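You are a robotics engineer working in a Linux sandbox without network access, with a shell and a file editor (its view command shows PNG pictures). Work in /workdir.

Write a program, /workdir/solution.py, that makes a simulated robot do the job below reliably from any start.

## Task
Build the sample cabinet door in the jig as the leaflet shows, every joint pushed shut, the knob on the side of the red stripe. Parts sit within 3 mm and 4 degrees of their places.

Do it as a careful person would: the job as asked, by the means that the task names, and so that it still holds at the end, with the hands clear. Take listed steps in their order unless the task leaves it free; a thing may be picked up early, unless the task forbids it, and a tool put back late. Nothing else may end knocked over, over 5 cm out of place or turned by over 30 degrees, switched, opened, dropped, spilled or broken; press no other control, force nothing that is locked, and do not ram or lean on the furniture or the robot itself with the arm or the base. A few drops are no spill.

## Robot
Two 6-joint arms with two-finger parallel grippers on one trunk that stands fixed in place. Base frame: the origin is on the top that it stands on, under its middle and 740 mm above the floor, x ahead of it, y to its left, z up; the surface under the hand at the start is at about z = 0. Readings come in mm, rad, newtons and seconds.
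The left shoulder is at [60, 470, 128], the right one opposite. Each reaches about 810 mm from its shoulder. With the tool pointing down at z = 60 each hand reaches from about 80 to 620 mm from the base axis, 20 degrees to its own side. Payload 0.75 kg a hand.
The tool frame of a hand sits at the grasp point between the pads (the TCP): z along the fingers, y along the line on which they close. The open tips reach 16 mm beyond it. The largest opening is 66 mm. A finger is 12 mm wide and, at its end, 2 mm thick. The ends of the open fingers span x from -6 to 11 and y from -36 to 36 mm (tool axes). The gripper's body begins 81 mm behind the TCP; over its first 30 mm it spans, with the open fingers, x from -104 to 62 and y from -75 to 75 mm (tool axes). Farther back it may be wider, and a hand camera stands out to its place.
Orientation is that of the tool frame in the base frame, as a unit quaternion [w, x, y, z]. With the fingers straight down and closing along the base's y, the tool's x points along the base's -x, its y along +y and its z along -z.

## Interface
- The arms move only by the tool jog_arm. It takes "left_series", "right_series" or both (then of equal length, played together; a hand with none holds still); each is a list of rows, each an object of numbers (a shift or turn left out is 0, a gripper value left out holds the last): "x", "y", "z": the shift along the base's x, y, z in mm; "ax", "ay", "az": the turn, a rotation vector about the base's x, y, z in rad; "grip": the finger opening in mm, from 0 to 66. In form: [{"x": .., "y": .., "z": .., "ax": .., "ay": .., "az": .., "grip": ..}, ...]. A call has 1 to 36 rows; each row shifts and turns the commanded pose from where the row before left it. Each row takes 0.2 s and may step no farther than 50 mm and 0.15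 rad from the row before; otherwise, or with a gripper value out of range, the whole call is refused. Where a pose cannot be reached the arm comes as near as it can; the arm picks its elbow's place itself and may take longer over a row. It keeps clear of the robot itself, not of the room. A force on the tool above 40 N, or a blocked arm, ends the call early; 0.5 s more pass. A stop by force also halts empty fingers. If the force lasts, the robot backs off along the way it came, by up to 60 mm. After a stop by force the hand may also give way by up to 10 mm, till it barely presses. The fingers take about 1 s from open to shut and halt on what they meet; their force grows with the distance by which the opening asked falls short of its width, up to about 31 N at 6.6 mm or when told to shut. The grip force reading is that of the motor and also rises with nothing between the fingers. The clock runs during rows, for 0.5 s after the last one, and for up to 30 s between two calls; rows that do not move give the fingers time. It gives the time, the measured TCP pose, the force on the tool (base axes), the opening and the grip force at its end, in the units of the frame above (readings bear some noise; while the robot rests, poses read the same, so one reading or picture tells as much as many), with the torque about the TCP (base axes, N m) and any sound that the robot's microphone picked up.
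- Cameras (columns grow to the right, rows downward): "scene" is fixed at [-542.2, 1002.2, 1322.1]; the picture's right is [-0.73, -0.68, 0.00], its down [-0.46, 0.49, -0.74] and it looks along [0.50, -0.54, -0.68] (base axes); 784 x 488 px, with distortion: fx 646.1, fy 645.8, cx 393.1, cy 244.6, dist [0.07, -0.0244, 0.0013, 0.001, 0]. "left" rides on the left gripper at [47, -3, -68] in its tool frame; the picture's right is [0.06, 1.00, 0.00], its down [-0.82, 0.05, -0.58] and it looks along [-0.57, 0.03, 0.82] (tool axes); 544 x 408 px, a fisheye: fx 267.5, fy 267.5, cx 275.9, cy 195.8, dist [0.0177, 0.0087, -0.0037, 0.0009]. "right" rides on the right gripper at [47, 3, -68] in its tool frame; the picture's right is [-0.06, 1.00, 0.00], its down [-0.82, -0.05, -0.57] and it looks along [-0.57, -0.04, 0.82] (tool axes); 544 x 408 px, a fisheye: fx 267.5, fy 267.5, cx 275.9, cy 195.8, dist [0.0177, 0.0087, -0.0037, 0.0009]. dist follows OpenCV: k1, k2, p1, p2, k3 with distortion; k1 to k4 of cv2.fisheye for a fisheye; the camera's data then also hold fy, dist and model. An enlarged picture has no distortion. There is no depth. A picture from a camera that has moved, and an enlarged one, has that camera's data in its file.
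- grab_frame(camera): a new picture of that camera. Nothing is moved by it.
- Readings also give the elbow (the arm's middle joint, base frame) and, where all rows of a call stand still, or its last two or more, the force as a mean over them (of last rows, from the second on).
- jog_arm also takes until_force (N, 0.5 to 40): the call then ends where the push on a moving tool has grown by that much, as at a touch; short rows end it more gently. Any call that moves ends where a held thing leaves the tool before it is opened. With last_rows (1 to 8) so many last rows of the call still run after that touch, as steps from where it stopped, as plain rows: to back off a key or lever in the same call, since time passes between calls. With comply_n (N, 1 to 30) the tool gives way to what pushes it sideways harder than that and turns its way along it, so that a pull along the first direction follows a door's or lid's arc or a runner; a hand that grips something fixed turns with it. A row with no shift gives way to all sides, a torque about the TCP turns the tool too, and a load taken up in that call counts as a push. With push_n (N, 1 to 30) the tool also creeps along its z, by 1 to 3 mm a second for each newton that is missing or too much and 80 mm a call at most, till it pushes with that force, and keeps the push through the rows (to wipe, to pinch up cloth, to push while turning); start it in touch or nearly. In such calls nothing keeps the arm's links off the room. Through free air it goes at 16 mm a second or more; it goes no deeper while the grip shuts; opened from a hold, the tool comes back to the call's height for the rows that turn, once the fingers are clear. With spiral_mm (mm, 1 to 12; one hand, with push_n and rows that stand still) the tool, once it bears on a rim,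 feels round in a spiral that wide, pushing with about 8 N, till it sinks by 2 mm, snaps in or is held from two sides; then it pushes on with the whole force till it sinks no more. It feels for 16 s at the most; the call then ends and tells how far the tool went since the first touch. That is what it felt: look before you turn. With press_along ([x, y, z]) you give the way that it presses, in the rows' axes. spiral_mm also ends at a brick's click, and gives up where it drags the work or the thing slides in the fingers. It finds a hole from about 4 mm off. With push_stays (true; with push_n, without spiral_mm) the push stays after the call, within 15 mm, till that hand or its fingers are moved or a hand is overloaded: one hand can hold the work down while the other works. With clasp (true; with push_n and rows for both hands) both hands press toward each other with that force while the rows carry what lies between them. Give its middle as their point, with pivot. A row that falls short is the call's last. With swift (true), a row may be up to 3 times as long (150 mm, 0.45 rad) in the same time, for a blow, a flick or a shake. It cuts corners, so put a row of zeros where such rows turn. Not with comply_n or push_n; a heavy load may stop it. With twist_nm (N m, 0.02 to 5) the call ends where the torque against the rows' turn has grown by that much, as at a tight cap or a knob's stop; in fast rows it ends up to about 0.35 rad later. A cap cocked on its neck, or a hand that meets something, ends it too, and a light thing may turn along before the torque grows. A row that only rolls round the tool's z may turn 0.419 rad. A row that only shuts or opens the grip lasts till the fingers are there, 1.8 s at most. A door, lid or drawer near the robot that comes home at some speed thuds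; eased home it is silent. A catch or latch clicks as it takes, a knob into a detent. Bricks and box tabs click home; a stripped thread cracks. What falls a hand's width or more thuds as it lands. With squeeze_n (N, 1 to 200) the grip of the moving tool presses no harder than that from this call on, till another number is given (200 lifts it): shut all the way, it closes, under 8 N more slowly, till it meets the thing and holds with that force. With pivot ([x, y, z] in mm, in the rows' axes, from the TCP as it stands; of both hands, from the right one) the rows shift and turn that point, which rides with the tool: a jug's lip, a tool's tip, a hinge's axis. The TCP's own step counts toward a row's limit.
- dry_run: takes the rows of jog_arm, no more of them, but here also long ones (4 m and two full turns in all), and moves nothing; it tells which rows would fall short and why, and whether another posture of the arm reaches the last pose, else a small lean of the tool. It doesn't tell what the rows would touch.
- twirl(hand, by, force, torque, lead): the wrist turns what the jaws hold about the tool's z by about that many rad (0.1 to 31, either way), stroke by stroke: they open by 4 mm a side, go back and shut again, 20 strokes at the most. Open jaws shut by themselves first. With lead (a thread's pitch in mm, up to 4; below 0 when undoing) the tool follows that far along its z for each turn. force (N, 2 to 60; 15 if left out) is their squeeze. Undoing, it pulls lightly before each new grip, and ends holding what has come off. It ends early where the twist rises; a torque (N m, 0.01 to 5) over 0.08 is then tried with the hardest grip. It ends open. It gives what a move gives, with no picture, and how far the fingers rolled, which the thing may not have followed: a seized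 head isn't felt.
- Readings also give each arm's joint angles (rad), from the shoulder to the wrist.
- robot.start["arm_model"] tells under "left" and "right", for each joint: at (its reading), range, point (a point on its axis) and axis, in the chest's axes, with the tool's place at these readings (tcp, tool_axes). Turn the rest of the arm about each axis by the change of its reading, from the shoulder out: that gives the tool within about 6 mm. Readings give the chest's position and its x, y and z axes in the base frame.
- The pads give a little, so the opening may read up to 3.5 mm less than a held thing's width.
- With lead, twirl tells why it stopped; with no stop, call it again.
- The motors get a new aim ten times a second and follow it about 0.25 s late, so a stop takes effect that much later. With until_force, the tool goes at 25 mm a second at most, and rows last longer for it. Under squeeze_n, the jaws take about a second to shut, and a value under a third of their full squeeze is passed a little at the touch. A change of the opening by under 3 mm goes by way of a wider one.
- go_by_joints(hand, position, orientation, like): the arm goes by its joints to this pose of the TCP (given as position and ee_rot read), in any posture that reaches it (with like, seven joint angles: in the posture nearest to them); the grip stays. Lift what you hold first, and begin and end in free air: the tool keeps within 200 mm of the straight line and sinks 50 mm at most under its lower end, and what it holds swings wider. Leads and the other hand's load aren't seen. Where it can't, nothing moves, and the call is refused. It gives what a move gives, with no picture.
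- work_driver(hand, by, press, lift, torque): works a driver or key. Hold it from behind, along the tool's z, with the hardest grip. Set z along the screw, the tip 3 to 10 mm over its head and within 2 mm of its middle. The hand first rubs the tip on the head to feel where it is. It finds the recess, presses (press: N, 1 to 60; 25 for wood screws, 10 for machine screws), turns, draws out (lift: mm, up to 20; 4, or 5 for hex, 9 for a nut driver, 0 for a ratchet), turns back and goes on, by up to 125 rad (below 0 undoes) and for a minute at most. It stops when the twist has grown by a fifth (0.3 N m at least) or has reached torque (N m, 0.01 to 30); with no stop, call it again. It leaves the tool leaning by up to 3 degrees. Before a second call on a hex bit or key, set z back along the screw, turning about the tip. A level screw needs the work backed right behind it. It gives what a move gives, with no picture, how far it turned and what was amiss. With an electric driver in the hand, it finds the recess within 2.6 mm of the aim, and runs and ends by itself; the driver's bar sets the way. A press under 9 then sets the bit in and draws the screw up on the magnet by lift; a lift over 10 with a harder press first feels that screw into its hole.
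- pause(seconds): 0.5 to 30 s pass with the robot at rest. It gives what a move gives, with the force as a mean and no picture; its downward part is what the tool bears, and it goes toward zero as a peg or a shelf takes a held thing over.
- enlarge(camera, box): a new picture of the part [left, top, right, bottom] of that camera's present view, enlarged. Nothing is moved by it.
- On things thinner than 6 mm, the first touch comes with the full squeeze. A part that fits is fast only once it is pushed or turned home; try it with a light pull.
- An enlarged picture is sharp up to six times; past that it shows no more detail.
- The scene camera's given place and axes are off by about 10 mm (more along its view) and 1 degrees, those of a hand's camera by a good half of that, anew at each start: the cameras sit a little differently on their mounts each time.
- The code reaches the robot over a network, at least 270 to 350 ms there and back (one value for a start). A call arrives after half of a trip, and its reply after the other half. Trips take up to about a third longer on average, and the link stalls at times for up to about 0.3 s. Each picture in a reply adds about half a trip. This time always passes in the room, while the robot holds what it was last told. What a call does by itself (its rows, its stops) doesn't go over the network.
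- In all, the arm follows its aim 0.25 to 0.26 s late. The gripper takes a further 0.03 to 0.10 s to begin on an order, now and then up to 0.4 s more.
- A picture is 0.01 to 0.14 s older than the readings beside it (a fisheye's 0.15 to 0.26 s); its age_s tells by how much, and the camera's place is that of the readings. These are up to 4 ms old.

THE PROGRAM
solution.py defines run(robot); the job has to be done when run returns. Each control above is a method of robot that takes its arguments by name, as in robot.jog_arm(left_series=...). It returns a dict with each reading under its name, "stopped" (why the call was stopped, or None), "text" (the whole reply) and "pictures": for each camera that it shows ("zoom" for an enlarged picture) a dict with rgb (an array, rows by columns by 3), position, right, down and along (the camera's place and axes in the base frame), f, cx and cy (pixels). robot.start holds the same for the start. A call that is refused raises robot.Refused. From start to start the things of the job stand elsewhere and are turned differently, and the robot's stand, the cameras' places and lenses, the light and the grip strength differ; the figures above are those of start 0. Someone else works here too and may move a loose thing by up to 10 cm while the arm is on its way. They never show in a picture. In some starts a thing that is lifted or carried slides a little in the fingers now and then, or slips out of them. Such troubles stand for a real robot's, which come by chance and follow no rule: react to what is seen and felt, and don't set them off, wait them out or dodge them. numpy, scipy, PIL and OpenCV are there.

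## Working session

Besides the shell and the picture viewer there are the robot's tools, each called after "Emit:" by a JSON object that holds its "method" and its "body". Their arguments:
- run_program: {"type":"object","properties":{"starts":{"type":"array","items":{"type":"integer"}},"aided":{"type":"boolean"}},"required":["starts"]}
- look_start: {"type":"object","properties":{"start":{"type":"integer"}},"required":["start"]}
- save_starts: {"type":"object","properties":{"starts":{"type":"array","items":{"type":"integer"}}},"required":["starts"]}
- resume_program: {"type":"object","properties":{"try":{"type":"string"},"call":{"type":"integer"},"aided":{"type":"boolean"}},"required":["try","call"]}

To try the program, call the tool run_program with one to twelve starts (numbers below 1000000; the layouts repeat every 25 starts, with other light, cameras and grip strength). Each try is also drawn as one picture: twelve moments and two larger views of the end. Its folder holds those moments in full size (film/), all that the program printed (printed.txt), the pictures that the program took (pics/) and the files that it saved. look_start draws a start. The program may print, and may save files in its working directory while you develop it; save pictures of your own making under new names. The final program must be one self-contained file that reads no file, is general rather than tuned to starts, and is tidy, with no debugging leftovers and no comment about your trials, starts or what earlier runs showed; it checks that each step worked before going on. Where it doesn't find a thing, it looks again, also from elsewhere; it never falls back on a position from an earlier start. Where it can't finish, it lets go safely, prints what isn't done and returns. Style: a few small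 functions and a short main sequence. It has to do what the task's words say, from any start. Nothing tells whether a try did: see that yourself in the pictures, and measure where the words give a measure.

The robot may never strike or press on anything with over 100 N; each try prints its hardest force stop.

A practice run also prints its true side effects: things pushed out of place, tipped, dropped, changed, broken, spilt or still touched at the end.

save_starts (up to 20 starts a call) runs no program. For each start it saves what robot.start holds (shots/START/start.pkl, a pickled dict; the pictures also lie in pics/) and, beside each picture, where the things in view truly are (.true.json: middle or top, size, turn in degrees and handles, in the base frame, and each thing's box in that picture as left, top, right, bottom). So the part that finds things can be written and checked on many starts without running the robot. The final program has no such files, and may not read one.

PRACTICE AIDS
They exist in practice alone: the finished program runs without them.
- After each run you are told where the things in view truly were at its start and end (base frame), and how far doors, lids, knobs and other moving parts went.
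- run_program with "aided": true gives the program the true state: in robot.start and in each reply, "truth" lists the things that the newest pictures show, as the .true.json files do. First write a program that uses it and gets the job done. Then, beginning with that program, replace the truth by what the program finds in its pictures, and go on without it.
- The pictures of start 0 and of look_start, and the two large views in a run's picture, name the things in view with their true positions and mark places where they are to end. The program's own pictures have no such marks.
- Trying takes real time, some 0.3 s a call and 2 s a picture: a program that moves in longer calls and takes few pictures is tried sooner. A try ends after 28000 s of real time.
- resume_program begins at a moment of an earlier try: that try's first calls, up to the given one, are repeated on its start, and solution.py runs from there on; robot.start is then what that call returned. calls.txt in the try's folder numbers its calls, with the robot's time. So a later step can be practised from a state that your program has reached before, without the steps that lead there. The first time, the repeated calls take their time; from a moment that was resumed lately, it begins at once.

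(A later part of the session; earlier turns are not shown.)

```bash
cd /workdir && cat src/a_geom.py src/b_kin.py src/c_shapes.py src/d_arm.py
```

```text
"""Builds the sample cabinet door in its jig with two arms.

The hand cameras survey the table, which also calibrates the arms. Each part is then
picked up, passed between the hands where reach or grip demands it, lined up over its
joint by fitting its edges in both hand cameras, pushed home and checked.
Lengths are in mm, angles in rad, poses are 4 x 4 matrices in the base frame.
"""
import copy
import functools
import itertools
from collections import namedtuple

import cv2
import numpy as np
from numpy.linalg import inv, norm
from scipy.ndimage import gaussian_filter1d
from scipy.spatial import ConvexHull
from scipy.spatial.transform import Rotation

X, Y, Z = range(3)
PI = np.pi
UP = np.array([0.0, 0.0, 1.0])
RANDOM = np.random.default_rng(0)


class Failed(Exception):
    """A step did not work."""


# ---------------------------------------------------------------- poses

def shift(x=0.0, y=0.0, z=0.0):
    """Pose, or array of poses, of a pure shift."""
    T = np.zeros(np.broadcast(x, y, z).shape + (4, 4)) + np.eye(4)
    T[..., X, 3], T[..., Y, 3], T[..., Z, 3] = x, y, z
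    return T


def turn(axis, angle):
    """Pose, or array of poses, of a turn about a coordinate axis."""
    T = np.zeros(np.shape(angle) + (4, 4)) + np.eye(4)
    i, j = (axis + 1) % 3, (axis + 2) % 3
    T[..., i, i] = T[..., j, j] = np.cos(angle)
    T[..., j, i] = np.sin(angle)
    T[..., i, j] = -T[..., j, i]
    return T


def to_pose(vector):
    """Pose from a shift and a rotation vector."""
    T = shift(*vector[:3])
    T[:3, :3] = cv2.Rodrigues(np.array(vector[3:], float))[0]
    return T


def step_between(A, B):
    """Shift and rotation vector, in base axes, that lead from pose A to pose B."""
    return np.r_[B[:3, 3] - A[:3, 3], Rotation.from_matrix(B[:3, :3] @ A[:3, :3].T).as_rotvec()]


def stepped(T, step):
    """Pose T after a shift and a turn in base axes."""
    return shift(*(T[:3, 3] + step[:3])) @ to_pose(np.r_[0, 0, 0, step[3:]]) @ shift(*-T[:3, 3]) @ T


def between(A, B, count):
    """So many evenly spaced poses after A, the last of them B."""
    step = step_between(A, B)
    return np.array([stepped(A, step * (k + 1) / count) for k in range(count)])


def carry(T, points):
    """Points given in a pose, or in each of an array of poses, seen from outside."""
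    if T.ndim == 2:
        return np.asarray(points) @ T[:3, :3].T + T[:3, 3]
    return np.asarray(points) @ np.swapaxes(T[..., :3, :3], -1, -2) + T[..., None, :3, 3]


def grid(*axes):
    """One flat array for each axis, together holding all combinations."""
    return [a.ravel() for a in np.meshgrid(*axes, indexing="ij")]


def unit(v):
    return v / norm(v, axis=-1, keepdims=True)


# ---------------------------------------------------------------- arm geometry

SIDES = {"left": 1, "right": -1}
SHOULDER = np.array([60.0, 470.0, 128.0])
UPPER_ARM, ELBOW_OFFSET, FOREARM, WRIST_TO_TCP = 300.0, 59.55, 300.0, 199.7
JOINT_SIGNS = {"left": np.array([-1, 1, 1, -1, 1, -1]), "right": np.ones(6)}
JOINT_LOW = np.array([-2.6, -1.5, 0.55, -2.4, 0.25, -2.95])
JOINT_HIGH = np.array([2.6, 1.15, 2.7, 2.4, 2.1, 2.95])
JOINT_PLAY = np.array([2, 3, 3, 3, 3, 3]) / 1e3          # rad, of joints that bear no weight
LEVER_PLAY = np.array([0, 37, 15, 0, 0, 0]) / 1e6        # rad more for each mm that the hand is held out
JOINT_SAG = np.array([0, 48, 16, 64, 32, 0]) / 1e6       # rad for each mm that the hand is held out
JOINT_GIVE = np.array([0, 2.6, 3.0, 0, 0, 0]) / 1e6     # rad per N mm, of the joints that bear a push


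def shoulder(side):
    return SHOULDER * [1, SIDES[side], 1]


def arm_links(side, q):
    """Poses of upper arm, forearm and tool for joint angles q."""
    q = np.moveaxis(q, -1, 0)
    upper = shift(*shoulder(side)) @ turn(Z, q[0]) @ turn(Y, q[1])
    fore = upper @ shift(ELBOW_OFFSET, 0, UPPER_ARM) @ turn(Y, q[2])
    wrist = fore @ shift(z=FOREARM) @ turn(Z, q[3]) @ turn(Y, q[4]) @ turn(Z, q[5])
    return upper, fore, wrist @ shift(z=WRIST_TO_TCP)


def forward(side, q):
    return arm_links(side, q)[2]


def inverse(side, T):
    """Joint angles for tool poses, elbow up; out of reach the elbow angle is out of range."""
    w = T[..., :3, 3] - WRIST_TO_TCP * T[..., :3, Z] - shoulder(side)
    upper, lean = np.hypot(ELBOW_OFFSET, UPPER_ARM), np.arctan2(ELBOW_OFFSET, UPPER_ARM)
    cosine = ((w * w).sum(-1) - upper ** 2 - FOREARM ** 2) / (2 * upper * FOREARM)
    bend = np.arccos(np.clip(cosine, -1, 1))
    waist = np.arctan2(w[..., Y], w[..., X])
    lift = (np.arctan2(np.hypot(w[..., X], w[..., Y]), w[..., Z]) - lean
            - np.arctan2(FOREARM * np.sin(bend), upper + FOREARM * np.cos(bend)))
    M = turn(Y, -lift - bend - lean) @ turn(Z, -waist) @ T
    return np.stack([waist, lift, bend + lean, np.arctan2(M[..., Y, Z], M[..., X, Z]),
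                     np.arccos(np.clip(M[..., Z, Z], -1, 1)),
                     np.arctan2(M[..., Z, Y], -M[..., Z, X])], -1)


def joint_margin(q):
    """How far joint angles are inside the working range."""
    return np.minimum(q - JOINT_LOW, JOINT_HIGH - q).min(-1)


def levers(side, q, back=WRIST_TO_TCP / 2):
    """The mm by which a point this far behind the TCP sinks for each rad of each joint."""
    heights = (forward(side, q[..., None, :] + 1e-4 * np.eye(7, 6, -1)) @ shift(z=-back))[..., Z, 3]
    return (heights[..., :1] - heights[..., 1:]) / 1e-4


def joint_play(side, q):
    """How far each joint's command has to lead it to overcome its friction."""
    return JOINT_PLAY + LEVER_PLAY * abs(levers(side, q))


def read_joints(side, reply):
    """Joint angles of a reply, sharpened by its finer reading of the tool's position."""
    q = np.delete(reply[side + "_joint angles"], 2) * JOINT_SIGNS[side]
    place = forward(side, q)[:3, 3]
    J = (forward(side, q + 1e-4 * np.eye(6))[:, :3, 3] - place).T / 1e-4
    miss = np.array(reply[side + "_position"]) - place
    return q + J.T @ np.linalg.solve(J @ J.T + 200 ** 2 * np.eye(3), miss)



# ---------------------------------------------------------------- shapes

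def box(x, y, z):
    """Corners of a box; a single number stands for a span about zero."""
    return np.transpose(grid(*[(-a, a) if np.isscalar(a) else a for a in (x, y, z)])).astype(float)


def prism(half_length, outline):
    """Corners of a bar along x with the given y-z outline."""
    return np.array([[x, y, z] for x in (-half_length, half_length) for y, z in outline], float)


def mirrored(solid, axis):
    return [solid, solid * (1 - 2 * np.eye(3)[axis])]


class Shape:
    """A union of convex solids: their face planes, and short pieces of all edges."""

    def __init__(self, *solids):
        hulls = [ConvexHull(corners) for corners in solids]
        self.planes = np.array([np.resize(np.unique(h.equations.round(5) + 0.0, axis=0), (7, 4))
                                for h in hulls])
        self.solids, self.corners = solids, np.vstack(solids)
        self.edges = np.vstack([pieces for hull in hulls for pieces in self.creases(hull)])
        low, high = self.corners.min(0), self.corners.max(0)
        spots = grid(*[np.linspace(a + min(9, (b - a) / 2), b - min(9, (b - a) / 2), 1 + int((b - a) / 24))
                       for a, b in zip(low, high)])
        self.balls = np.column_stack(spots + [np.full(len(spots[0]), 12.0)])

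    def creases(self, hull):
        """Middles and half spans of the pieces of one solid's edges that the union has too."""
        for i, k in np.ndindex(hull.neighbors.shape):
            j = hull.neighbors[i, k]
            m, n = hull.equations[[i, j], :3]
            if j > i and m @ n < 0.999:
                a, b = hull.points[np.delete(hull.simplices[i], k)]
                count = int(np.ceil(1.7 * norm(b - a) ** 0.5))
                middles = a + (np.arange(count)[:, None] + 0.5) / count * (b - a)
                u, v = unit(m + n) / 20, unit(m - n) / 20
                buried = sum(distance(self.planes, middles + d) < 0 for d in (u, -u, v, -v))
                pieces = np.stack([middles, np.tile((b - a) / count / 2, (count, 1))], 1)
                yield pieces[(distance(self.planes, middles + u) > 0) == (buried < 2)]


def distance(planes, points):
    """Least distance of points from convex solids; negative inside."""
    heights = np.tensordot(planes[..., :3], points, (-1, -1)).T + planes[..., 3].T
    return heights.max(-2).min(-1).T


def hidden(planes, eye, points):
    """Whether a convex solid lies between the eye and each point."""
    start = (planes[..., :3] @ eye + planes[..., 3] + 0.03)[..., None]
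    rate = planes[..., :3] @ (points - eye).T + 1e-9
    enter = np.where(rate < 0, -start / rate, 0).max(1)
    leave = np.where(rate > 0, -start / rate, 1).min(1)
    return (np.maximum(enter, 0) < np.minimum(leave, 1)).any(0)


class Body:
    """A thing with a shape and a pose."""

    def __init__(self, name, shape, pose):
        self.name, self.shape, self.pose = name, shape, pose

    @property
    def planes(self):
        return self.shape.planes @ inv(self.pose)

    @property
    def corners(self):
        return carry(self.pose, self.shape.corners)


# Parts are described as they stand in the door: x along the stiles, y through the door, z up.
GROOVE = 3.4
STILE_SOLIDS = [box(150, 9.5, (-20, 12)), *mirrored(box(150, (GROOVE, 9.5), (12, 20)), Y),
                *mirrored(box((142, 150), GROOVE, (12, 20)), X)]
STILE = Shape(box(150, 9.5, 20))
PLAIN_STILE = Shape(*STILE_SOLIDS)
KNOB = Shape(box((116, 124), (-20.5, -9.5), 4), box((109, 131), (-27.5, -20.5), 11))
KNOB_STILE = Shape(*[solid * [1, 1, -1] for solid in STILE_SOLIDS], *KNOB.solids)
RAIL = Shape(box(20, 9.5, 60), box(12, 3, 76))
RAIL_LIPS = mirrored(box((12, 20), (GROOVE, 9.5), 60), Y)
END_RAIL = Shape(box((-20, 12), 9.5, 60), box(12, 3, 76), *RAIL_LIPS)
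MIDDLE_RAIL = Shape(box(12, 9.5, 60), box(12, 3, 76), *RAIL_LIPS, *[lip * [-1, 1, 1] for lip in RAIL_LIPS])
PANEL = Shape(box(52, 3, 66.5))
JIG = Shape(box(168, 40, (0, 12)), *mirrored(box((150.5, 168), 9.8, (12, 28)), X),
            *mirrored(prism(168, [(9.8, 12), (26, 12), (26, 32), (12, 32), (9.8, 28)]), Y))
RAIL_HOLDER = Shape(box(110, 45, (0, 23)))
PANEL_HOLDER, SLOTS = Shape(box(68, 80, (0, 25))), (-45, 45)
FULL_HOLDER = Shape(*PANEL_HOLDER.solids, *[box(52, 3, (25, 138)) + [0, y, 0] for y in SLOTS])
LEAFLET = Shape(prism(210, [(-99, 0), (54, 265), (97, 0)]))
FINGER_SOLIDS = [np.vstack([box((-0.5, 9.7), (0, 1.2), [15.65]), box((-14.1, 16.9), (3.8, 18.7), [-22])]),
                 np.vstack([box((-14.1, 16.9), (3.8, 18.7), [-22]), box((-28, 29), (7.6, 60), [-60])])]
FINGERS = [Shape(*[solid * [1, sign, 1] for solid in FINGER_SOLIDS]) for sign in (1, -1)]
ROOM = Body("room", Shape(box(2000, 2000, (-100, 0)), box((720, 900), 2000, 2000)), np.eye(4))
UNSEEN = Shape(box((130, 720), (-2000, 0), (0, 140)), box((-100, 130), (-2000, 0), (0, 60)),
               carry(turn(Z, -PI / 2), prism(1000, [(450, 0), (600, 290), (720, 290), (720, 0)])) - [0, 1000, 0])

# Balls (x, y, z, radius) that fill the robot.
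FINGER_BALLS = np.array([
    [1.6, 1.2, 13.5, 2.2], [7.6, 1.2, 13.5, 2.2], [0, 3.4, 6, 3.8], [7.8, 3.4, 6, 3.8], [-1.5, 6.4, -4, 5.6],
    [7.8, 6.4, -4, 5.6], [-4, 10.5, -17, 8], [8, 10.5, -17, 8], [-7, 18, -35, 14], [6, 18, -35, 14],
    [0, 27, -60, 22]])
HAND_BALLS = np.array([[0, y, -98, 26] for y in (-55, -20, 20, 55)] + [
    [50, 0, -79, 21], [40, 0, -110, 26], [-72, 0, -108, 34], [0, 0, -135, 42], [0, 0, -170, 42]])
FOREARM_BALLS = np.array([[0, 0, z, 42] for z in (0, 60, 120, 180, 240, 300)])
UPPER_ARM_BALLS = np.array([[0, 0, z, 48] for z in (150, 225, 300)])
STAND_BALLS = np.array([[0, 0, z, 45 if z < 80 else 24] for z in range(20, 700, 30)]
                       + [[60, y, z, 72] for y in (-470, 470) for z in (30, 110, 190)])


def carry_balls(T, balls):
    middles = carry(T, balls[:, :3])
    return np.concatenate([middles, np.broadcast_to(balls[:, 3:], middles.shape[:-1] + (1,))], -1)


def hand_balls(opening):
    finger = FINGER_BALLS + [0, opening / 2, 0, 0]
    return np.vstack([finger, finger * [1, -1, 1, 1], HAND_BALLS])


def gap_to_solids(balls, planes):
    return (distance(planes, balls[..., :3]) - balls[..., 3]).min(-1)


def gap_to_balls(balls, others):
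    a, b = balls[..., :3], others[..., :3]
    squares = (a * a).sum(-1)[..., None] + (b * b).sum(-1)[..., None, :] - 2 * a @ np.swapaxes(b, -1, -2)
    return (np.sqrt(abs(squares)) - balls[..., 3:] - others[..., None, :, 3]).min((-1, -2))


# ---------------------------------------------------------------- one arm

OPEN = 66
CONTACT = np.array([4.6, 0, 9])     # middle of the pads' touch, in the tool's frame
STRIDE, HELD_BACK = 4, 8            # of a glide, and the lag at which it counts as stuck
ROW_KEYS = ("x", "y", "z", "ax", "ay", "az")
ROW_LIMIT = np.array([49.0, 0.148])


def picture_pose(picture):
    T = shift(*picture["position"])
    T[:3, :3] = Rotation.from_matrix(np.transpose([picture[k] for k in ("right", "down", "along")])).as_matrix()
    return T


def row_steps(poses):
    """The steps along a chain of poses, and their sizes as shares of the longest row."""
    steps = np.array([step_between(a, b) for a, b in zip(poses, poses[1:])])
    return steps, (norm(steps.reshape(-1, 2, 3), axis=2) / ROW_LIMIT).max(1)


class Arm:
    """One arm: its readings, its calibration and what it holds."""

    def __init__(self, robot, side):
        self.robot, self.side, self.other = robot, side, None
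        self.error = np.zeros(15)       # joint offsets, shift of the base, offset of the fingers
        self.load = self.grasp = None   # the part held, and the tool's pose in that part
        self.width = OPEN               # of that part between the fingers
        self.read(robot.start)
        self.aim = self.q               # joint angles to which the command leads a joint without friction
        self.lens = robot.start["pictures"][side]
        self.mount = inv(forward(side, self.q)) @ picture_pose(self.lens)
        self.eye = self.mount           # the camera's true pose, seen from the fingers

    def read(self, reply):
        self.q, self.opening = read_joints(self.side, reply), reply[self.side + "_opening"]
        if self.load:
            self.load.pose = self.tool() @ inv(self.grasp)

    def tool(self, q=None):
        """True pose of the fingers' frame at joint readings q."""
        q = self.q if q is None else q
        return shift(*self.error[6:9]) @ forward(self.side, q + self.error[:6]) @ to_pose(self.error[9:])

    def solve(self, T):
        """Joint readings at which the fingers' frame truly has pose T."""
        T = shift(*-self.error[6:9]) @ T @ inv(to_pose(self.error[9:]))
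        return inverse(self.side, T) - self.error[:6]

    def fingers(self):
        return [Body("finger", shape, self.tool() @ shift(y=sign * self.opening / 2))
                for sign, shape in zip((1, -1), FINGERS)]

    def links(self, q):
        upper, fore, _ = arm_links(self.side, q)
        return np.concatenate([carry_balls(upper, UPPER_ARM_BALLS), carry_balls(fore, FOREARM_BALLS)], -2)

    def balls(self, q=None, opening=None):
        """Balls that fill the arm and its hand."""
        q, hand = self.q if q is None else q, hand_balls(self.opening if opening is None else opening)
        return np.concatenate([self.links(q), carry_balls(self.tool(q), hand)], -2)

    def load_balls(self, q):
        return carry_balls(self.tool(q) @ inv(self.grasp), self.load.shape.balls)

    def hold(self, part):
        """From now on the part rides with the tool, as it stands now."""
        self.load, self.grasp = part, inv(part.pose) @ self.tool()

    def jog(self, rows):
        reply = self.robot.jog_arm(**{self.side + "_series": rows})
        trouble = reply["stopped"] or next((key for key in reply if "out of reach" in key), None)
        for arm in (self.other, self):
            arm.read(reply)
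            if arm.load and arm.opening < 2.5:
                arm.load, trouble = None, "the %s slipped out of the fingers" % arm.load.name
        if trouble:
            self.aim = self.q
            raise Failed(trouble)

    def grip(self, opening):
        self.jog([{"grip": float(min(opening, OPEN))}, {}])

    def drive(self, aims):
        """Aim at these joint angles, one a row, allowing for the sag under the hand's weight."""
        aims, rows = np.array([self.aim, *aims]), []
        for step, size in zip(*row_steps(forward(self.side, aims - JOINT_SAG * levers(self.side, aims)))):
            rows += [step / (1 + int(size))] * (1 + int(size))
        for some in np.array_split(rows, 1 + len(rows) // 36):
            self.jog([dict(zip(ROW_KEYS, map(float, row))) for row in some])
        self.aim = aims[-1]

    def leading(self, start, path):
        """The commands that take the joints from `start` through a path, ahead of it by their play."""
        aims, lead = [], self.aim - start
        for last, q in zip([start, *path], path):
            play = joint_play(self.side, q)
            lead = np.clip(lead + 30 * (q - last), -play, play)
            aims.append(q + lead)
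        return aims

    def follow(self, path):
        """Run through joint angles in free air, and come to rest with no strain on the joints."""
        aims = self.leading(self.q, path)
        self.drive([*aims, aims[-1], path[-1]])
        self.aim = self.q

    def sweep(self, waypoints):
        """Go through joint angles on straight legs that begin and end gently."""
        path = []
        for a, b in zip([self.q] + waypoints, waypoints):
            size = 8 * row_steps(forward(self.side, np.linspace(a, b, 9)))[1].max()
            t = np.linspace(0, 1, 3 + int(size / 0.68))[1:, None]
            path += list(a + (b - a) * t * t * (3 - 2 * t))
        self.follow(path)

    def slide(self, T, row=12.0):
        """Take the tool to pose T in a straight line, `row` mm a row."""
        step = step_between(self.tool(), T)
        path = self.solve(between(self.tool(), T, 1 + int(max(norm(step[:3]), 300 * norm(step[3:])) / row)))
        if joint_margin(path).min() < -0.1:
            raise Failed("the %s hand cannot reach that far" % self.side)
        self.follow(path)

    def reach(self, T):
        """Slide to pose T in free air, and correct what the soft joints fall short of it."""
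        for _ in range(4):
            if norm(step_between(self.tool(), T) * [1, 1, 0.5, 100, 100, 100]) < 1.6:
                break
            self.slide(T)
        note("      reach", _, (step_between(self.tool(), T) * [1, 1, 1, 57, 57, 57]).round(1))

    def glide(self, T, way, spot=CONTACT, blind=0):
        """Go along `way` to pose T in short strides, till there or stuck. Returns the distance left.

        A spot of the tool's frame is steered along a straight line, except over the last `blind` mm.
        """
        end, steer, q = carry(T, spot), np.zeros(3), self.q
        distance_left = (end - carry(self.tool(), spot)) @ way
        for ahead in np.linspace(distance_left, 0, 2 + int(max(distance_left, 0) / STRIDE))[1:]:
            last, q = q, self.solve(shift(*steer - ahead * way) @ T)
            self.drive(self.leading(last, np.linspace(last, q, 4)[1:]))
            miss = end - ahead * way - carry(self.tool(), spot)
            distance_left = miss @ way + ahead
            if miss @ way > HELD_BACK or (miss + steer) @ way > 1.5 * HELD_BACK:
                break
            steer += 0.5 * miss * (ahead > blind)
        return distance_left

    def press(self, newtons):
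        """Bear down with about this force without drifting aside."""
        arms = levers(self.side, self.q, 0) * (JOINT_GIVE > 0)
        lead = np.sign(arms) * joint_play(self.side, self.q) + newtons * arms * JOINT_GIVE
        self.drive([*np.linspace(self.aim, self.q + lead, 5)[1:], self.q + lead])

    def ease(self):
        """Take all strain off the arm where it stands."""
        self.drive(np.linspace(self.aim, self.q, 3)[1:])
```

```bash
cd /workdir && cat src/h_cell.py src/j_plan.py src/l_main.py
```

```text
# ---------------------------------------------------------------- moving and looking

HOME = {"left": np.array([-0.3, -0.6, 1.7, 0, 1.5, 0]), "right": np.array([0.3, -0.6, 1.7, 0, 1.5, 0])}
EASY = 0.15     # rad that the joints keep from their limits where there is a choice
ABOVE_FINGERS = turn(X, -0.36)


def bearing(azimuth, elevation):
    return (turn(Z, azimuth) @ turn(Y, -elevation))[..., :3, X]


def lens_pixels(lens, local):
    """Where points in a hand camera's axes lie in its whole picture."""
    aside = norm(local[..., :2], axis=-1, keepdims=True) + 1e-9
    return [lens["cx"], lens["cy"]] + lens["f"] * np.arctan2(aside, local[..., 2:]) * local[..., :2] / aside


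def blocked(balls, eye, points):
    """Whether a ball lies between the eye and each point."""
    ways, middles = points - eye, balls[:, :3] - eye
    shares = np.clip(ways @ middles.T / (ways * ways).sum(1, keepdims=True), 0, 1)
    return (norm(shares[..., None] * ways[:, None] - middles, axis=2) < balls[:, 3]).any(1)


class Cell:
    """The two arms, and what is known to stand on the table."""

    def __init__(self, robot):
        self.robot = robot
        self.arms = left, right = [Arm(robot, side) for side in SIDES]
        left.other, right.other = right, left
        self.unseen = Body("unseen", UNSEEN, shift(y=800))
        self.bodies = []                # all things known
        self.door, self.loose = [], []  # the jig and the parts in it, and the other parts
        self.explored = False

    def supposing(self, bodies):
        """The same cell with these things on the table instead."""
        cell = copy.copy(self)
        cell.bodies = bodies
        return cell

    def free(self):
        return [arm for arm in self.arms if not arm.load]

    def holder(self):
        return next((arm for arm in self.arms if arm.load), None)

    def gaps(self, arm, q, opening=None, ignored=(), alone=False):
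        """Least gap between an arm, with its load, and all else, for each row of joint angles."""
        planes = np.vstack([b.planes for b in [ROOM, self.unseen] + self.bodies
                            if b is not arm.load and b not in ignored])
        other, gaps = STAND_BALLS[:1] if alone else arm.other.balls(), []
        for some in np.array_split(q, 1 + len(q) // 60):
            balls, own = arm.balls(some, opening), np.inf
            if arm.load and arm.load not in ignored:
                load = arm.load_balls(some)
                balls, own = np.concatenate([balls, load], 1), gap_to_balls(load, arm.links(some))
            gaps.append(np.minimum.reduce(np.broadcast_arrays(
                own, gap_to_solids(balls, planes), gap_to_balls(balls, other),
                gap_to_balls(balls[:, len(UPPER_ARM_BALLS):], STAND_BALLS))))
        return np.concatenate(gaps)

    def exits(self, arm, q):
        """Joint angles from which q is reached from above or along the fingers."""
        T = arm.tool(q)
        exits = arm.solve(np.array([shift(z=up) @ T @ shift(z=-back) for up in (0, 50, 110) for back in (0, 50)]))
        return exits[(joint_margin(exits) > 0) | (np.arange(len(exits)) == 0)]

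    def route(self, arm, goal):
        """Waypoints of a free way to joint angles `goal`, or None."""
        ends = np.array([arm.q, goal])
        (at_start, at_goal), exits = self.gaps(arm, ends), [self.exits(arm, q) for q in ends]
        for stray in np.linspace(0, 1, 400):
            out, back = (options[RANDOM.integers(len(options)) * (stray > 0)] for options in exits)
            vias = [out, back] + stray * RANDOM.normal([0, -0.6, 0, 0, 0, 0], 0.8, (2, 6))
            way = [arm.q, out, *np.clip(vias, JOINT_LOW + EASY, JOINT_HIGH - EASY)[:2 * (stray > 0.06)], back, goal]
            path = np.vstack([np.linspace(a, b, 2 + int(abs(b - a).max() / 0.04)) for a, b in zip(way, way[1:])])
            need = np.minimum(32 - 12 * stray, np.minimum(at_start - 2 + 40 * abs(path - arm.q).max(1),
                                                          at_goal - 2 + 40 * abs(path - goal).max(1)))
            if all((self.gaps(arm, path[k::4]) > need[k::4]).all() for k in (1, 3, 0, 2)):
                return [b for a, b in zip(way, way[1:]) if abs(b - a).max() > 1e-3]
        return None

    def go(self, arm, goal, way=None):
        """Take an arm to joint angles, round whatever is in the way."""
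        way = way or self.route(arm, goal)
        if way is None:
            raise Failed("no free way for the %s arm" % arm.side)
        if way:
            arm.sweep(way)

    def home(self, arm):
        if abs(arm.q - HOME[arm.side]).max() > 0.1:
            self.go(arm, HOME[arm.side])

    def picture(self, arm, box):
        return View(arm, self.robot.enlarge(camera=arm.side, box=[int(b) for b in box])["pictures"]["zoom"])

    def snap(self, arm, points, rim=14):
        """A picture, from where the arm stands, enlarged to these points."""
        size = np.array(arm.lens["rgb"].shape[1::-1])
        pixels = np.clip(lens_pixels(arm.lens, carry(inv(arm.tool() @ arm.eye), points)), 0, size)
        side = np.clip(np.ptp(pixels, axis=0).max() + 2 * rim, 96, size.min()) // 1
        corner = np.clip((pixels.min(0) + pixels.max(0) - side) / 2, 0, size - side) // 1
        return self.picture(arm, np.r_[corner, corner + side])

    def viewpoints(self, arm, points, way, distance, roll=None):
        """Joint angles from which the arm's camera sees the points, best first, and their costs.

        `way` is the direction, from the points, in which the camera had best stand.
        """
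        azimuth, elevation, reach = grid(np.arange(0, 2 * PI, PI / 12), np.radians([12, 24, 36, 48, 60, 72, 84]),
                                         distance * np.array([0.8, 1, 1.3, 1.7, 2.3]))
        places = shift(*points.mean(0)) @ turn(Z, azimuth) @ turn(Y, PI / 2 - elevation) @ shift(z=reach)
        solids = np.vstack([b.planes for b in [ROOM] + self.bodies])
        others = np.vstack([arm.other.balls(), STAND_BALLS])
        covered = np.array([hidden(solids, eye, points) | blocked(others, eye, points) for eye in places[:, :3, 3]])
        cameras = places[:, None] @ turn(X, PI) @ turn(Z, np.arange(0, 2 * PI, PI / 8)) @ ABOVE_FINGERS
        q = arm.solve(cameras @ inv(arm.eye))
        place, spin = np.nonzero(joint_margin(q) > EASY)
        q, local = q[place, spin], carry(inv(cameras[place, spin]), points)
        column, row = np.moveaxis(lens_pixels(arm.lens, local), -1, 0)
        missed = covered[place] | (row < 8) | (row > 400) | (abs(column - 272) > np.where(row < 150, 200, row / 3))
        cost = (np.arccos(np.clip(bearing(azimuth, elevation) @ unit(way), -1, 1)) + abs(reach / distance - 1))[place]
        cost += 3 * missed.mean(1) + (0.04 * abs(q - arm.q).sum(1) if roll is None else 0.2 * abs(q[:, 5] - roll))
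        for some in np.array_split(np.argsort(cost), 1 + len(cost) // 100):
            for k in some[self.gaps(arm, q[some]) > 35]:
                yield q[k], cost[k]

    def face(self, arms, points, way, distance, roll=None):
        """Bring the camera of the best suited of these arms to see the points. Returns that arm."""
        offers = [(cost, q, arm) for arm in arms
                  for q, cost in itertools.islice(self.viewpoints(arm, points, way, distance, roll), 4)]
        for _, q, arm in sorted(offers, key=lambda offer: offer[0]):
            way = self.route(arm, q)
            if way is not None:
                self.go(arm, q, way)
                return arm
        raise Failed("no place to look from")

    def look(self, points, way, distance, rim=14):
        """A picture of the points, by a free hand."""
        return self.snap(self.face(self.free(), points, way, distance), points, rim)


# ---------------------------------------------------------------- choosing grips

# A place for a part: its pose there, and the heights above that at which others first meet it, and guide it.
Joint = namedtuple("Joint", "pose entry guide")
SPARE = 10                  # how much wider than a part the fingers open round it
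NEAR, FAR = 10, 55          # distances of the fingertips from a part at which the hand looks at it
HOVER, LIFT, HIGH = 20, 70, 170
TIGHT, NEVER = 10.0, 1000.0     # costs of a grip for which there is hardly room, and none
ACROSS = {X: turn(Z, PI / 2), Y: np.eye(4), Z: turn(X, PI / 2)}
# For each kind of part: its axis along which the fingers close, the width, and the spots to grip.
GRIPS = {
    STILE: [(Y, 19, box([-50, -25, 0, 25, 50], [0], [-10.5, 10.5])), (Z, 40, box([-40, 0, 40], [0], [0]))],
    RAIL: [(Y, 19, box([0], [0], [-46, -15, 15, 46])), (X, 40, box([0], [0], [-50, -25, 0, 25, 50])),
           (X, 24, box([0], [0], 70))],
    PANEL: [(Y, 6, box([-30, 0, 30], [0], [-48, 0, 48]))]}


@functools.cache
def catalogue(shape):
    """The tool's poses in a part, and the widths, of all grips that leave the part room in the hand."""
    poses, widths = [], []
    for axis, width, spots in GRIPS[KINDS[shape]]:
        spot, angle, roll = grid(range(len(spots)), np.arange(0, 2 * PI, PI / 12), (0, PI))
        G = shift(*spots[spot].T) @ ACROSS[axis] @ turn(Y, angle) @ turn(Z, roll) @ shift(*-CONTACT)
        G = G[gap_to_solids(carry_balls(G, hand_balls(width + SPARE)), shape.planes) > 3.5]
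        poses, widths = poses + list(G), widths + [width] * len(G)
    return np.array(poses), np.array(widths)


def backed(shape, grasps, gap):
    """Grips drawn back along the fingers till their tips are this far from the part."""
    depths = np.arange(0, 120, 2.0)
    inside = distance(shape.planes, carry(grasps, [4.6, 0, 16] - depths[:, None] * UP)) < 3.5
    return grasps @ shift(z=-gap - (inside * depths).max(-1))


def lever(grasps):
    """Where grips touch a part, seen from its middle."""
    return carry(grasps, CONTACT[None])[..., 0, :]


@functools.cache
def meeting_poses(count):
    """Poses in the air between the arms in which a part might change hands."""
    poses = shift(*RANDOM.uniform([200, -110, 280], [400, 110, 430], (count, 3)).T)
    poses[:, :3, :3] = Rotation.from_quat(RANDOM.normal(size=(count, 4))).as_matrix()
    return poses


def exchange_costs(side, held, offered):
    """Cost of passing a part from each grip `held` on this side to each grip `offered` to the other hand."""
    reach, hands = [], []
    for hand, (grasps, widths) in zip(sorted(SIDES, key=lambda s: s != side), (held, offered)):
        reach.append(np.float32([joint_margin(inverse(hand, meeting_poses(700) @ G)) > 0.25 for G in grasps]))
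        hands.append(np.float32([carry_balls(G, hand_balls(w + SPARE)) for G, w in zip(grasps, widths)]))
    gaps = np.array([gap_to_balls(hands[1], balls) for balls in hands[0]])
    chances = reach[0] @ reach[1].T
    costs = 2 + np.maximum(0, 20 - gaps) / 8 + 3 / (chances + 1) + norm(lever(offered[0]), axis=1) / 100
    return np.where((gaps > 7) & (chances > 1), costs, NEVER)


@functools.cache
def exchange_table(shape):
    return exchange_costs("left", catalogue(shape), catalogue(shape))


def visit_costs(cell, arm, part, pose, lift, grasps, widths):
    """Cost of having the hand at each grip of a part at this pose, coming or going with or without it."""
    T = pose @ grasps
    q = arm.solve(np.array([T, T @ shift(z=-25), pose @ backed(part.shape, grasps, FAR), shift(z=lift) @ T]))
    margin, costs = joint_margin(q).min(0), np.full(len(T), NEVER)
    for width in set(widths):
        k = np.flatnonzero((margin > -0.05) & (widths == width) & (T[:, Z, Z] < -0.45))
        if len(k):
            openings = (width + SPARE, width + SPARE, OPEN, width)
            gap = np.min([cell.gaps(arm, a[k], opening, [part], True) + slack
                          for a, opening, slack in zip(q, openings, (0, -2, -12, -12))], 0)
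            costs[k] = (np.interp(gap, [-2.6, -2.5, 0, 0.5, 2, 8, 30], [NEVER, 4 * TIGHT, TIGHT, 2, 1, 0.3, 0])
                        + np.interp(margin[k], [-0.05, 0, 0.04, 0.15, 0.6], [3 * TIGHT, TIGHT, 1.5, 0.4, 0]))
    return costs


def pick_costs(cell, arm, part, pose):
    """Cost of lifting a part from this pose with each grip."""
    grasps, widths = catalogue(part.shape)
    upright = -(pose @ grasps)[:, Z, Z]
    sideways = norm(np.cross(lever(grasps), pose[Z, :3]), axis=1)
    return visit_costs(cell, arm, part, pose, LIFT, grasps, widths) + 2 * (1 - upright) + sideways / 50


def place_costs(cell, arm, part, joint, grasps, widths):
    """Cost of putting a part into its joint with each grip."""
    upright = -(joint.pose @ grasps)[:, Z, Z]
    sideways = norm(np.cross(lever(grasps), joint.pose[Z, :3]), axis=1)
    return (visit_costs(cell, arm, part, joint.pose, joint.entry + 2 * HOVER, grasps, widths)
            + 6 * (1 - upright) + sideways / 12)


def costs_to_go(cell, part, joints):
    """For each arm and grip, the least cost of getting the part into one of the joints from there."""
    left, right = cell.arms
    final = {arm: np.min([place_costs(cell, arm, part, joint, *catalogue(part.shape)) for joint in joints], 0)
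             for arm in cell.arms}
    table, costs = {left: exchange_table(part.shape), right: exchange_table(part.shape).T}, final
    for _ in range(2):
        costs = {arm: np.minimum(final[arm], (table[arm] + costs[arm.other]).min(1)) for arm in cell.arms}
    return costs


def best_pick(cell, part, joints):
    """The cost, the arm and the grip's number of the easiest way to get a part into one of the joints."""
    togo = costs_to_go(cell, part, joints)
    costs = np.array([pick_costs(cell, arm, part, part.pose) + togo[arm] for arm in cell.arms])
    side, k = np.unravel_index(costs.argmin(), costs.shape)
    return costs.min(), cell.arms[side], k


def lift_cost(cell, part, pose):
    return min(pick_costs(cell, arm, part, pose).min() for arm in cell.arms)


def liftable(cell, part):
    return lift_cost(cell, part, part.pose) < NEVER


def meeting(cell, giver, grasp):
    """The best pose of the giver's part for the other hand to take it with this grip, or None."""
    taker, poses = giver.other, meeting_poses(6000)
    q = np.array([arm.solve(poses @ G) for arm, grip in ((giver, giver.grasp), (taker, grasp))
                  for G in (grip, backed(giver.load.shape, grip, FAR))])
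    ease = np.minimum(joint_margin(q).min(0), 0.4)
    travel = abs(q[0] - giver.q).sum(1) + abs(q[3] - taker.q).sum(1)
    for k in np.argsort(0.02 * travel - ease)[:min(60, (ease > 0.1).sum())]:
        gaps = [cell.gaps(giver, q[:2, k]).min(), cell.gaps(taker, q[2:, k], OPEN, [giver.load], True).min(),
                gap_to_balls(giver.links(q[:2, k]), taker.balls(q[2:, k])).min(),
                gap_to_balls(giver.balls(q[:2, k]), taker.links(q[2:, k])).min(),
                gap_to_balls(taker.links(q[2:, k]), giver.load_balls(q[0, k])).min()]
        if min(gaps) > 25:
            return poses[k]
    return None


# ---------------------------------------------------------------- the leaflet's steps

# In the leaflet's order: a part, its pose in the jig, the flips that leave it the same, and its joint's heights.
Place = namedtuple("Place", "name shape pose flips heights")
PLACES = [
    Place("plain stile", PLAIN_STILE, shift(z=32), FLIPS[:2], (20, 20)),
    *[Place("end rail", END_RAIL, end @ shift(-130, 0, 112), FLIPS[::2], (16, 16)) for end in FLIPS[:2]],
    Place("middle rail", MIDDLE_RAIL, shift(z=112), FLIPS, (16, 16)),
    *[Place("panel", PANEL, shift(x, 0, 112), FLIPS, (142.5, 126.5)) for x in (-65, 65)],
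    Place("knob stile", KNOB_STILE, shift(z=192), FLIPS[:1], (16, 16))]
PATIENCE = 12       # mishaps


def open_places(cell):
    return [place for place in PLACES
            if all(norm((cell.door[0].pose @ place.pose - part.pose)[:3, 3]) > 10 for part in cell.door)]


def ghosts(cell, places):
    """Stand-ins for the parts that will fill these places."""
    return [Body(place.name, place.shape, cell.door[0].pose @ place.pose) for place in places]


def next_joints(cell):
    """The joints for the leaflet's next step."""
    places = open_places(cell)
    return [Joint(cell.door[0].pose @ place.pose @ flip, *place.heights)
            for place in places if place.shape is places[0].shape for flip in place.flips]


def when_needed(cell, part):
    """The cell as it will be when this part's turn has come at the latest, without the other loose parts."""
    places = open_places(cell)
    turn_number = max(k for k, place in enumerate(places) if place.shape is part.shape)
    return cell.supposing([b for b in cell.bodies if b not in cell.loose] + ghosts(cell, places[:turn_number]))


def in_the_way(cell, part):
    """Whether a loose part lies where the door will stand, or will be shut in by it."""
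    door = np.vstack([body.planes for body in ghosts(cell, open_places(cell))])
    now, later = (lift_cost(state, part, part.pose) for state in (cell, when_needed(cell, part)))
    return gap_to_solids(carry_balls(part.pose, part.shape.balls), door) < 5 or later > now + TIGHT


def free_spots(cell, part):
    """The nearest places on the table where a part can lie clear of everything."""
    rests = np.array([rest.pose @ flip for rest in RESTS[KINDS[part.shape]] for flip in FLIPS])
    rests = rests[abs(carry(rests, part.shape.corners)[..., Z].min(1)) < 0.1]
    rest = rests[np.argmax(rests[:, Z, :3] @ part.pose[Z, :3] - rests[:, Z, 3] / 80)]
    x, y, yaw = grid(np.arange(100, 560, 35), np.arange(-350, 540, 35), np.arange(0, 2 * PI, PI / 4))
    poses = shift(x, y) @ turn(Z, yaw) @ rest
    others = np.vstack([b.planes for b in cell.bodies + [cell.unseen] + ghosts(cell, PLACES) if b is not part])
    later, spots = when_needed(cell, part), []
    for pose in poses[np.argsort(norm((poses - part.pose)[:, :3, 3], axis=1) + RANDOM.uniform(0, 80, len(poses)))]:
        balls = carry_balls(pose, part.shape.balls)
        if (abs(balls[:, X] - 330).max() < 280 and gap_to_balls(balls, STAND_BALLS) > 30
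                and gap_to_solids(balls, others) > 35 and lift_cost(later, part, pose) < TIGHT / 2):
            spots.append(Joint(pose, 20, 0))
            if len(spots) == 8:
                break
    if not spots:
        raise Failed("there is no room to put the %s down" % part.name)
    return spots


def put_aside(cell, part):
    """Lay a part down at a free spot."""
    note("put aside", part.name)
    spots = free_spots(cell, part)
    arm, spot = bring(cell, cell.holder() or pick(cell, part, spots), spots)
    arm.glide(shift(z=-5) @ spot.pose @ arm.grasp, -UP, blind=10)
    arm.ease()
    let_go(arm)
    part.pose = spot.pose


def movers(cell):
    """The loose parts that could be picked up again from the bare table."""
    return [part for part in cell.loose if part.shape is not PANEL]


def blocker(cell, parts):
    """A loose part that can be lifted, and that keeps one of these parts from being lifted."""
    for other, part in itertools.product(movers(cell), parts):
        without = cell.supposing([body for body in cell.bodies if body is not other])
        if other is not part and liftable(without, part) and liftable(cell, other):
            return other
    raise Failed("there is no room to grip the %s" % parts[0].name)


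def fetch(cell, parts):
    """Pick up one of these parts, or first move one that is in the way."""
    awkward = [part for part in movers(cell) if in_the_way(cell, part)]
    wanted = [part for part in awkward if part not in parts] or awkward or parts
    movable = [part for part in wanted if liftable(cell, part)] or [blocker(cell, wanted)]
    if movable[0] not in parts:
        return put_aside(cell, movable[0])
    joints = next_joints(cell)
    arm = pick(cell, min(movable, key=lambda part: best_pick(cell, part, joints)[0]), joints)
    backs = [part.back for part in cell.loose if KINDS[part.shape] is RAIL]
    if arm.load.shape is END_RAIL and max(backs) - arm.load.back < GROOVE_STEP / 2 < arm.load.back:
        show_back(cell, arm)


def advance(cell):
    """Do the next thing: fetch the leaflet's next part, or put it in."""
    parts, arm = [part for part in cell.loose if part.shape is open_places(cell)[0].shape], cell.holder()
    if not arm:
        fetch(cell, parts)
    elif arm.load in parts:
        fit_part(cell, arm, next_joints(cell))
    else:
        put_aside(cell, arm.load)


# ---------------------------------------------------------------- after a mishap

def withdraw(cell):
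    """Get both hands clear of things; a part that is held stays in one hand."""
    for arm in cell.arms:
        arm.ease()
        if arm.load and arm.other.load:
            let_go(arm)
        elif not arm.load and (arm.opening < OPEN - 5 or cell.gaps(arm, arm.q[None])[0] < 20):
            arm.grip(max(arm.opening, arm.width) + SPARE)
            draw_off(cell, arm, -arm.tool()[:3, Z], LIFT)
            arm.grip(OPEN)
    arm = cell.holder()
    if arm and cell.supposing(cell.door).gaps(arm, arm.q[None], alone=True)[0] < 10:
        draw_off(cell, arm, UP, HIGH)


def take_stock(cell):
    """See which parts stand in the door, and find the others anew."""
    views, before = survey(cell), cell.door[1:]
    cell.bodies = [body for body in cell.bodies if body not in before]
    cell.door, cell.loose = cell.door[:1], cell.loose + before
    parts = ghosts(cell, PLACES)
    for part in parts:
        seen = Body(part.name, part.shape, part.pose)
        others = [body for body in cell.bodies + cell.loose if strays(body, part)]
        found = fit([(view, seen) for view in views], [Slack([seen], seen.pose, 2, 0.01)], others)
        note("   stands", part.name, round(agreement(found), 2), round(pinned(found), 2), strayed(part, seen).round(1))
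        stood = not all(strays(body, part) for body in before)
        if not missing(found) if stood else agreement(found) > REAL and pinned(found) > PINNED:
            if strayed(part, seen) < 5:
                cell.door.append(part)
    cell.bodies += cell.door[1:]
    find_parts(cell, views, list(STOCK))
    name_parts(cell)


def strays(body, part):
    return norm((body.pose - part.pose)[:3, 3]) > 10


def recover(cell, again):
    """Look at the part in the hand or, with none there or when the trouble has come again, at everything."""
    arm = cell.holder()
    if arm:
        find_in_hand(cell, arm)
        if not again or arm.load not in movers(cell):
            return
        put_aside(cell, arm.load)
    take_stock(cell)


def build(cell):
    """Work till the door is whole, looking things over after each mishap."""
    troubles = []
    while True:
        try:
            if troubles:
                withdraw(cell)
            if not cell.explored:
                explore(cell)
            elif troubles:
                recover(cell, troubles[-1] in troubles[:-1])
            while open_places(cell):
                checkpoint("advance", cell)
                advance(cell)
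            return
        except (Failed, cell.robot.Refused) as trouble:
            print("Trouble: %s." % trouble)
            troubles.append(str(trouble))
            if len(troubles) == PATIENCE:
                return


def finish(cell):
    """Put down whatever is held, and take both hands clear."""
    steps = [withdraw, lambda cell: cell.holder() and put_aside(cell, cell.holder().load)]
    for step in steps + [functools.partial(park, arm=arm) for arm in cell.arms]:
        try:
            step(cell)
        except (Failed, cell.robot.Refused) as trouble:
            print("Trouble: %s." % trouble)


def park(cell, arm):
    """Take an arm home. What it still holds is set down below it."""
    cell.home(arm)
    if arm.load:
        arm.glide(shift(z=-arm.load.corners[:, Z].min() - 5) @ arm.tool(), -UP)
        arm.ease()
        let_go(arm)
        cell.home(arm)


def main(robot):
    cell = Cell(robot)
    build(cell)
    finish(cell)
    left_out = [place.name for place in (open_places(cell) if cell.door else PLACES)]
    print("Not fitted: %s." % ", ".join(left_out) if left_out else "The door is built.")
```

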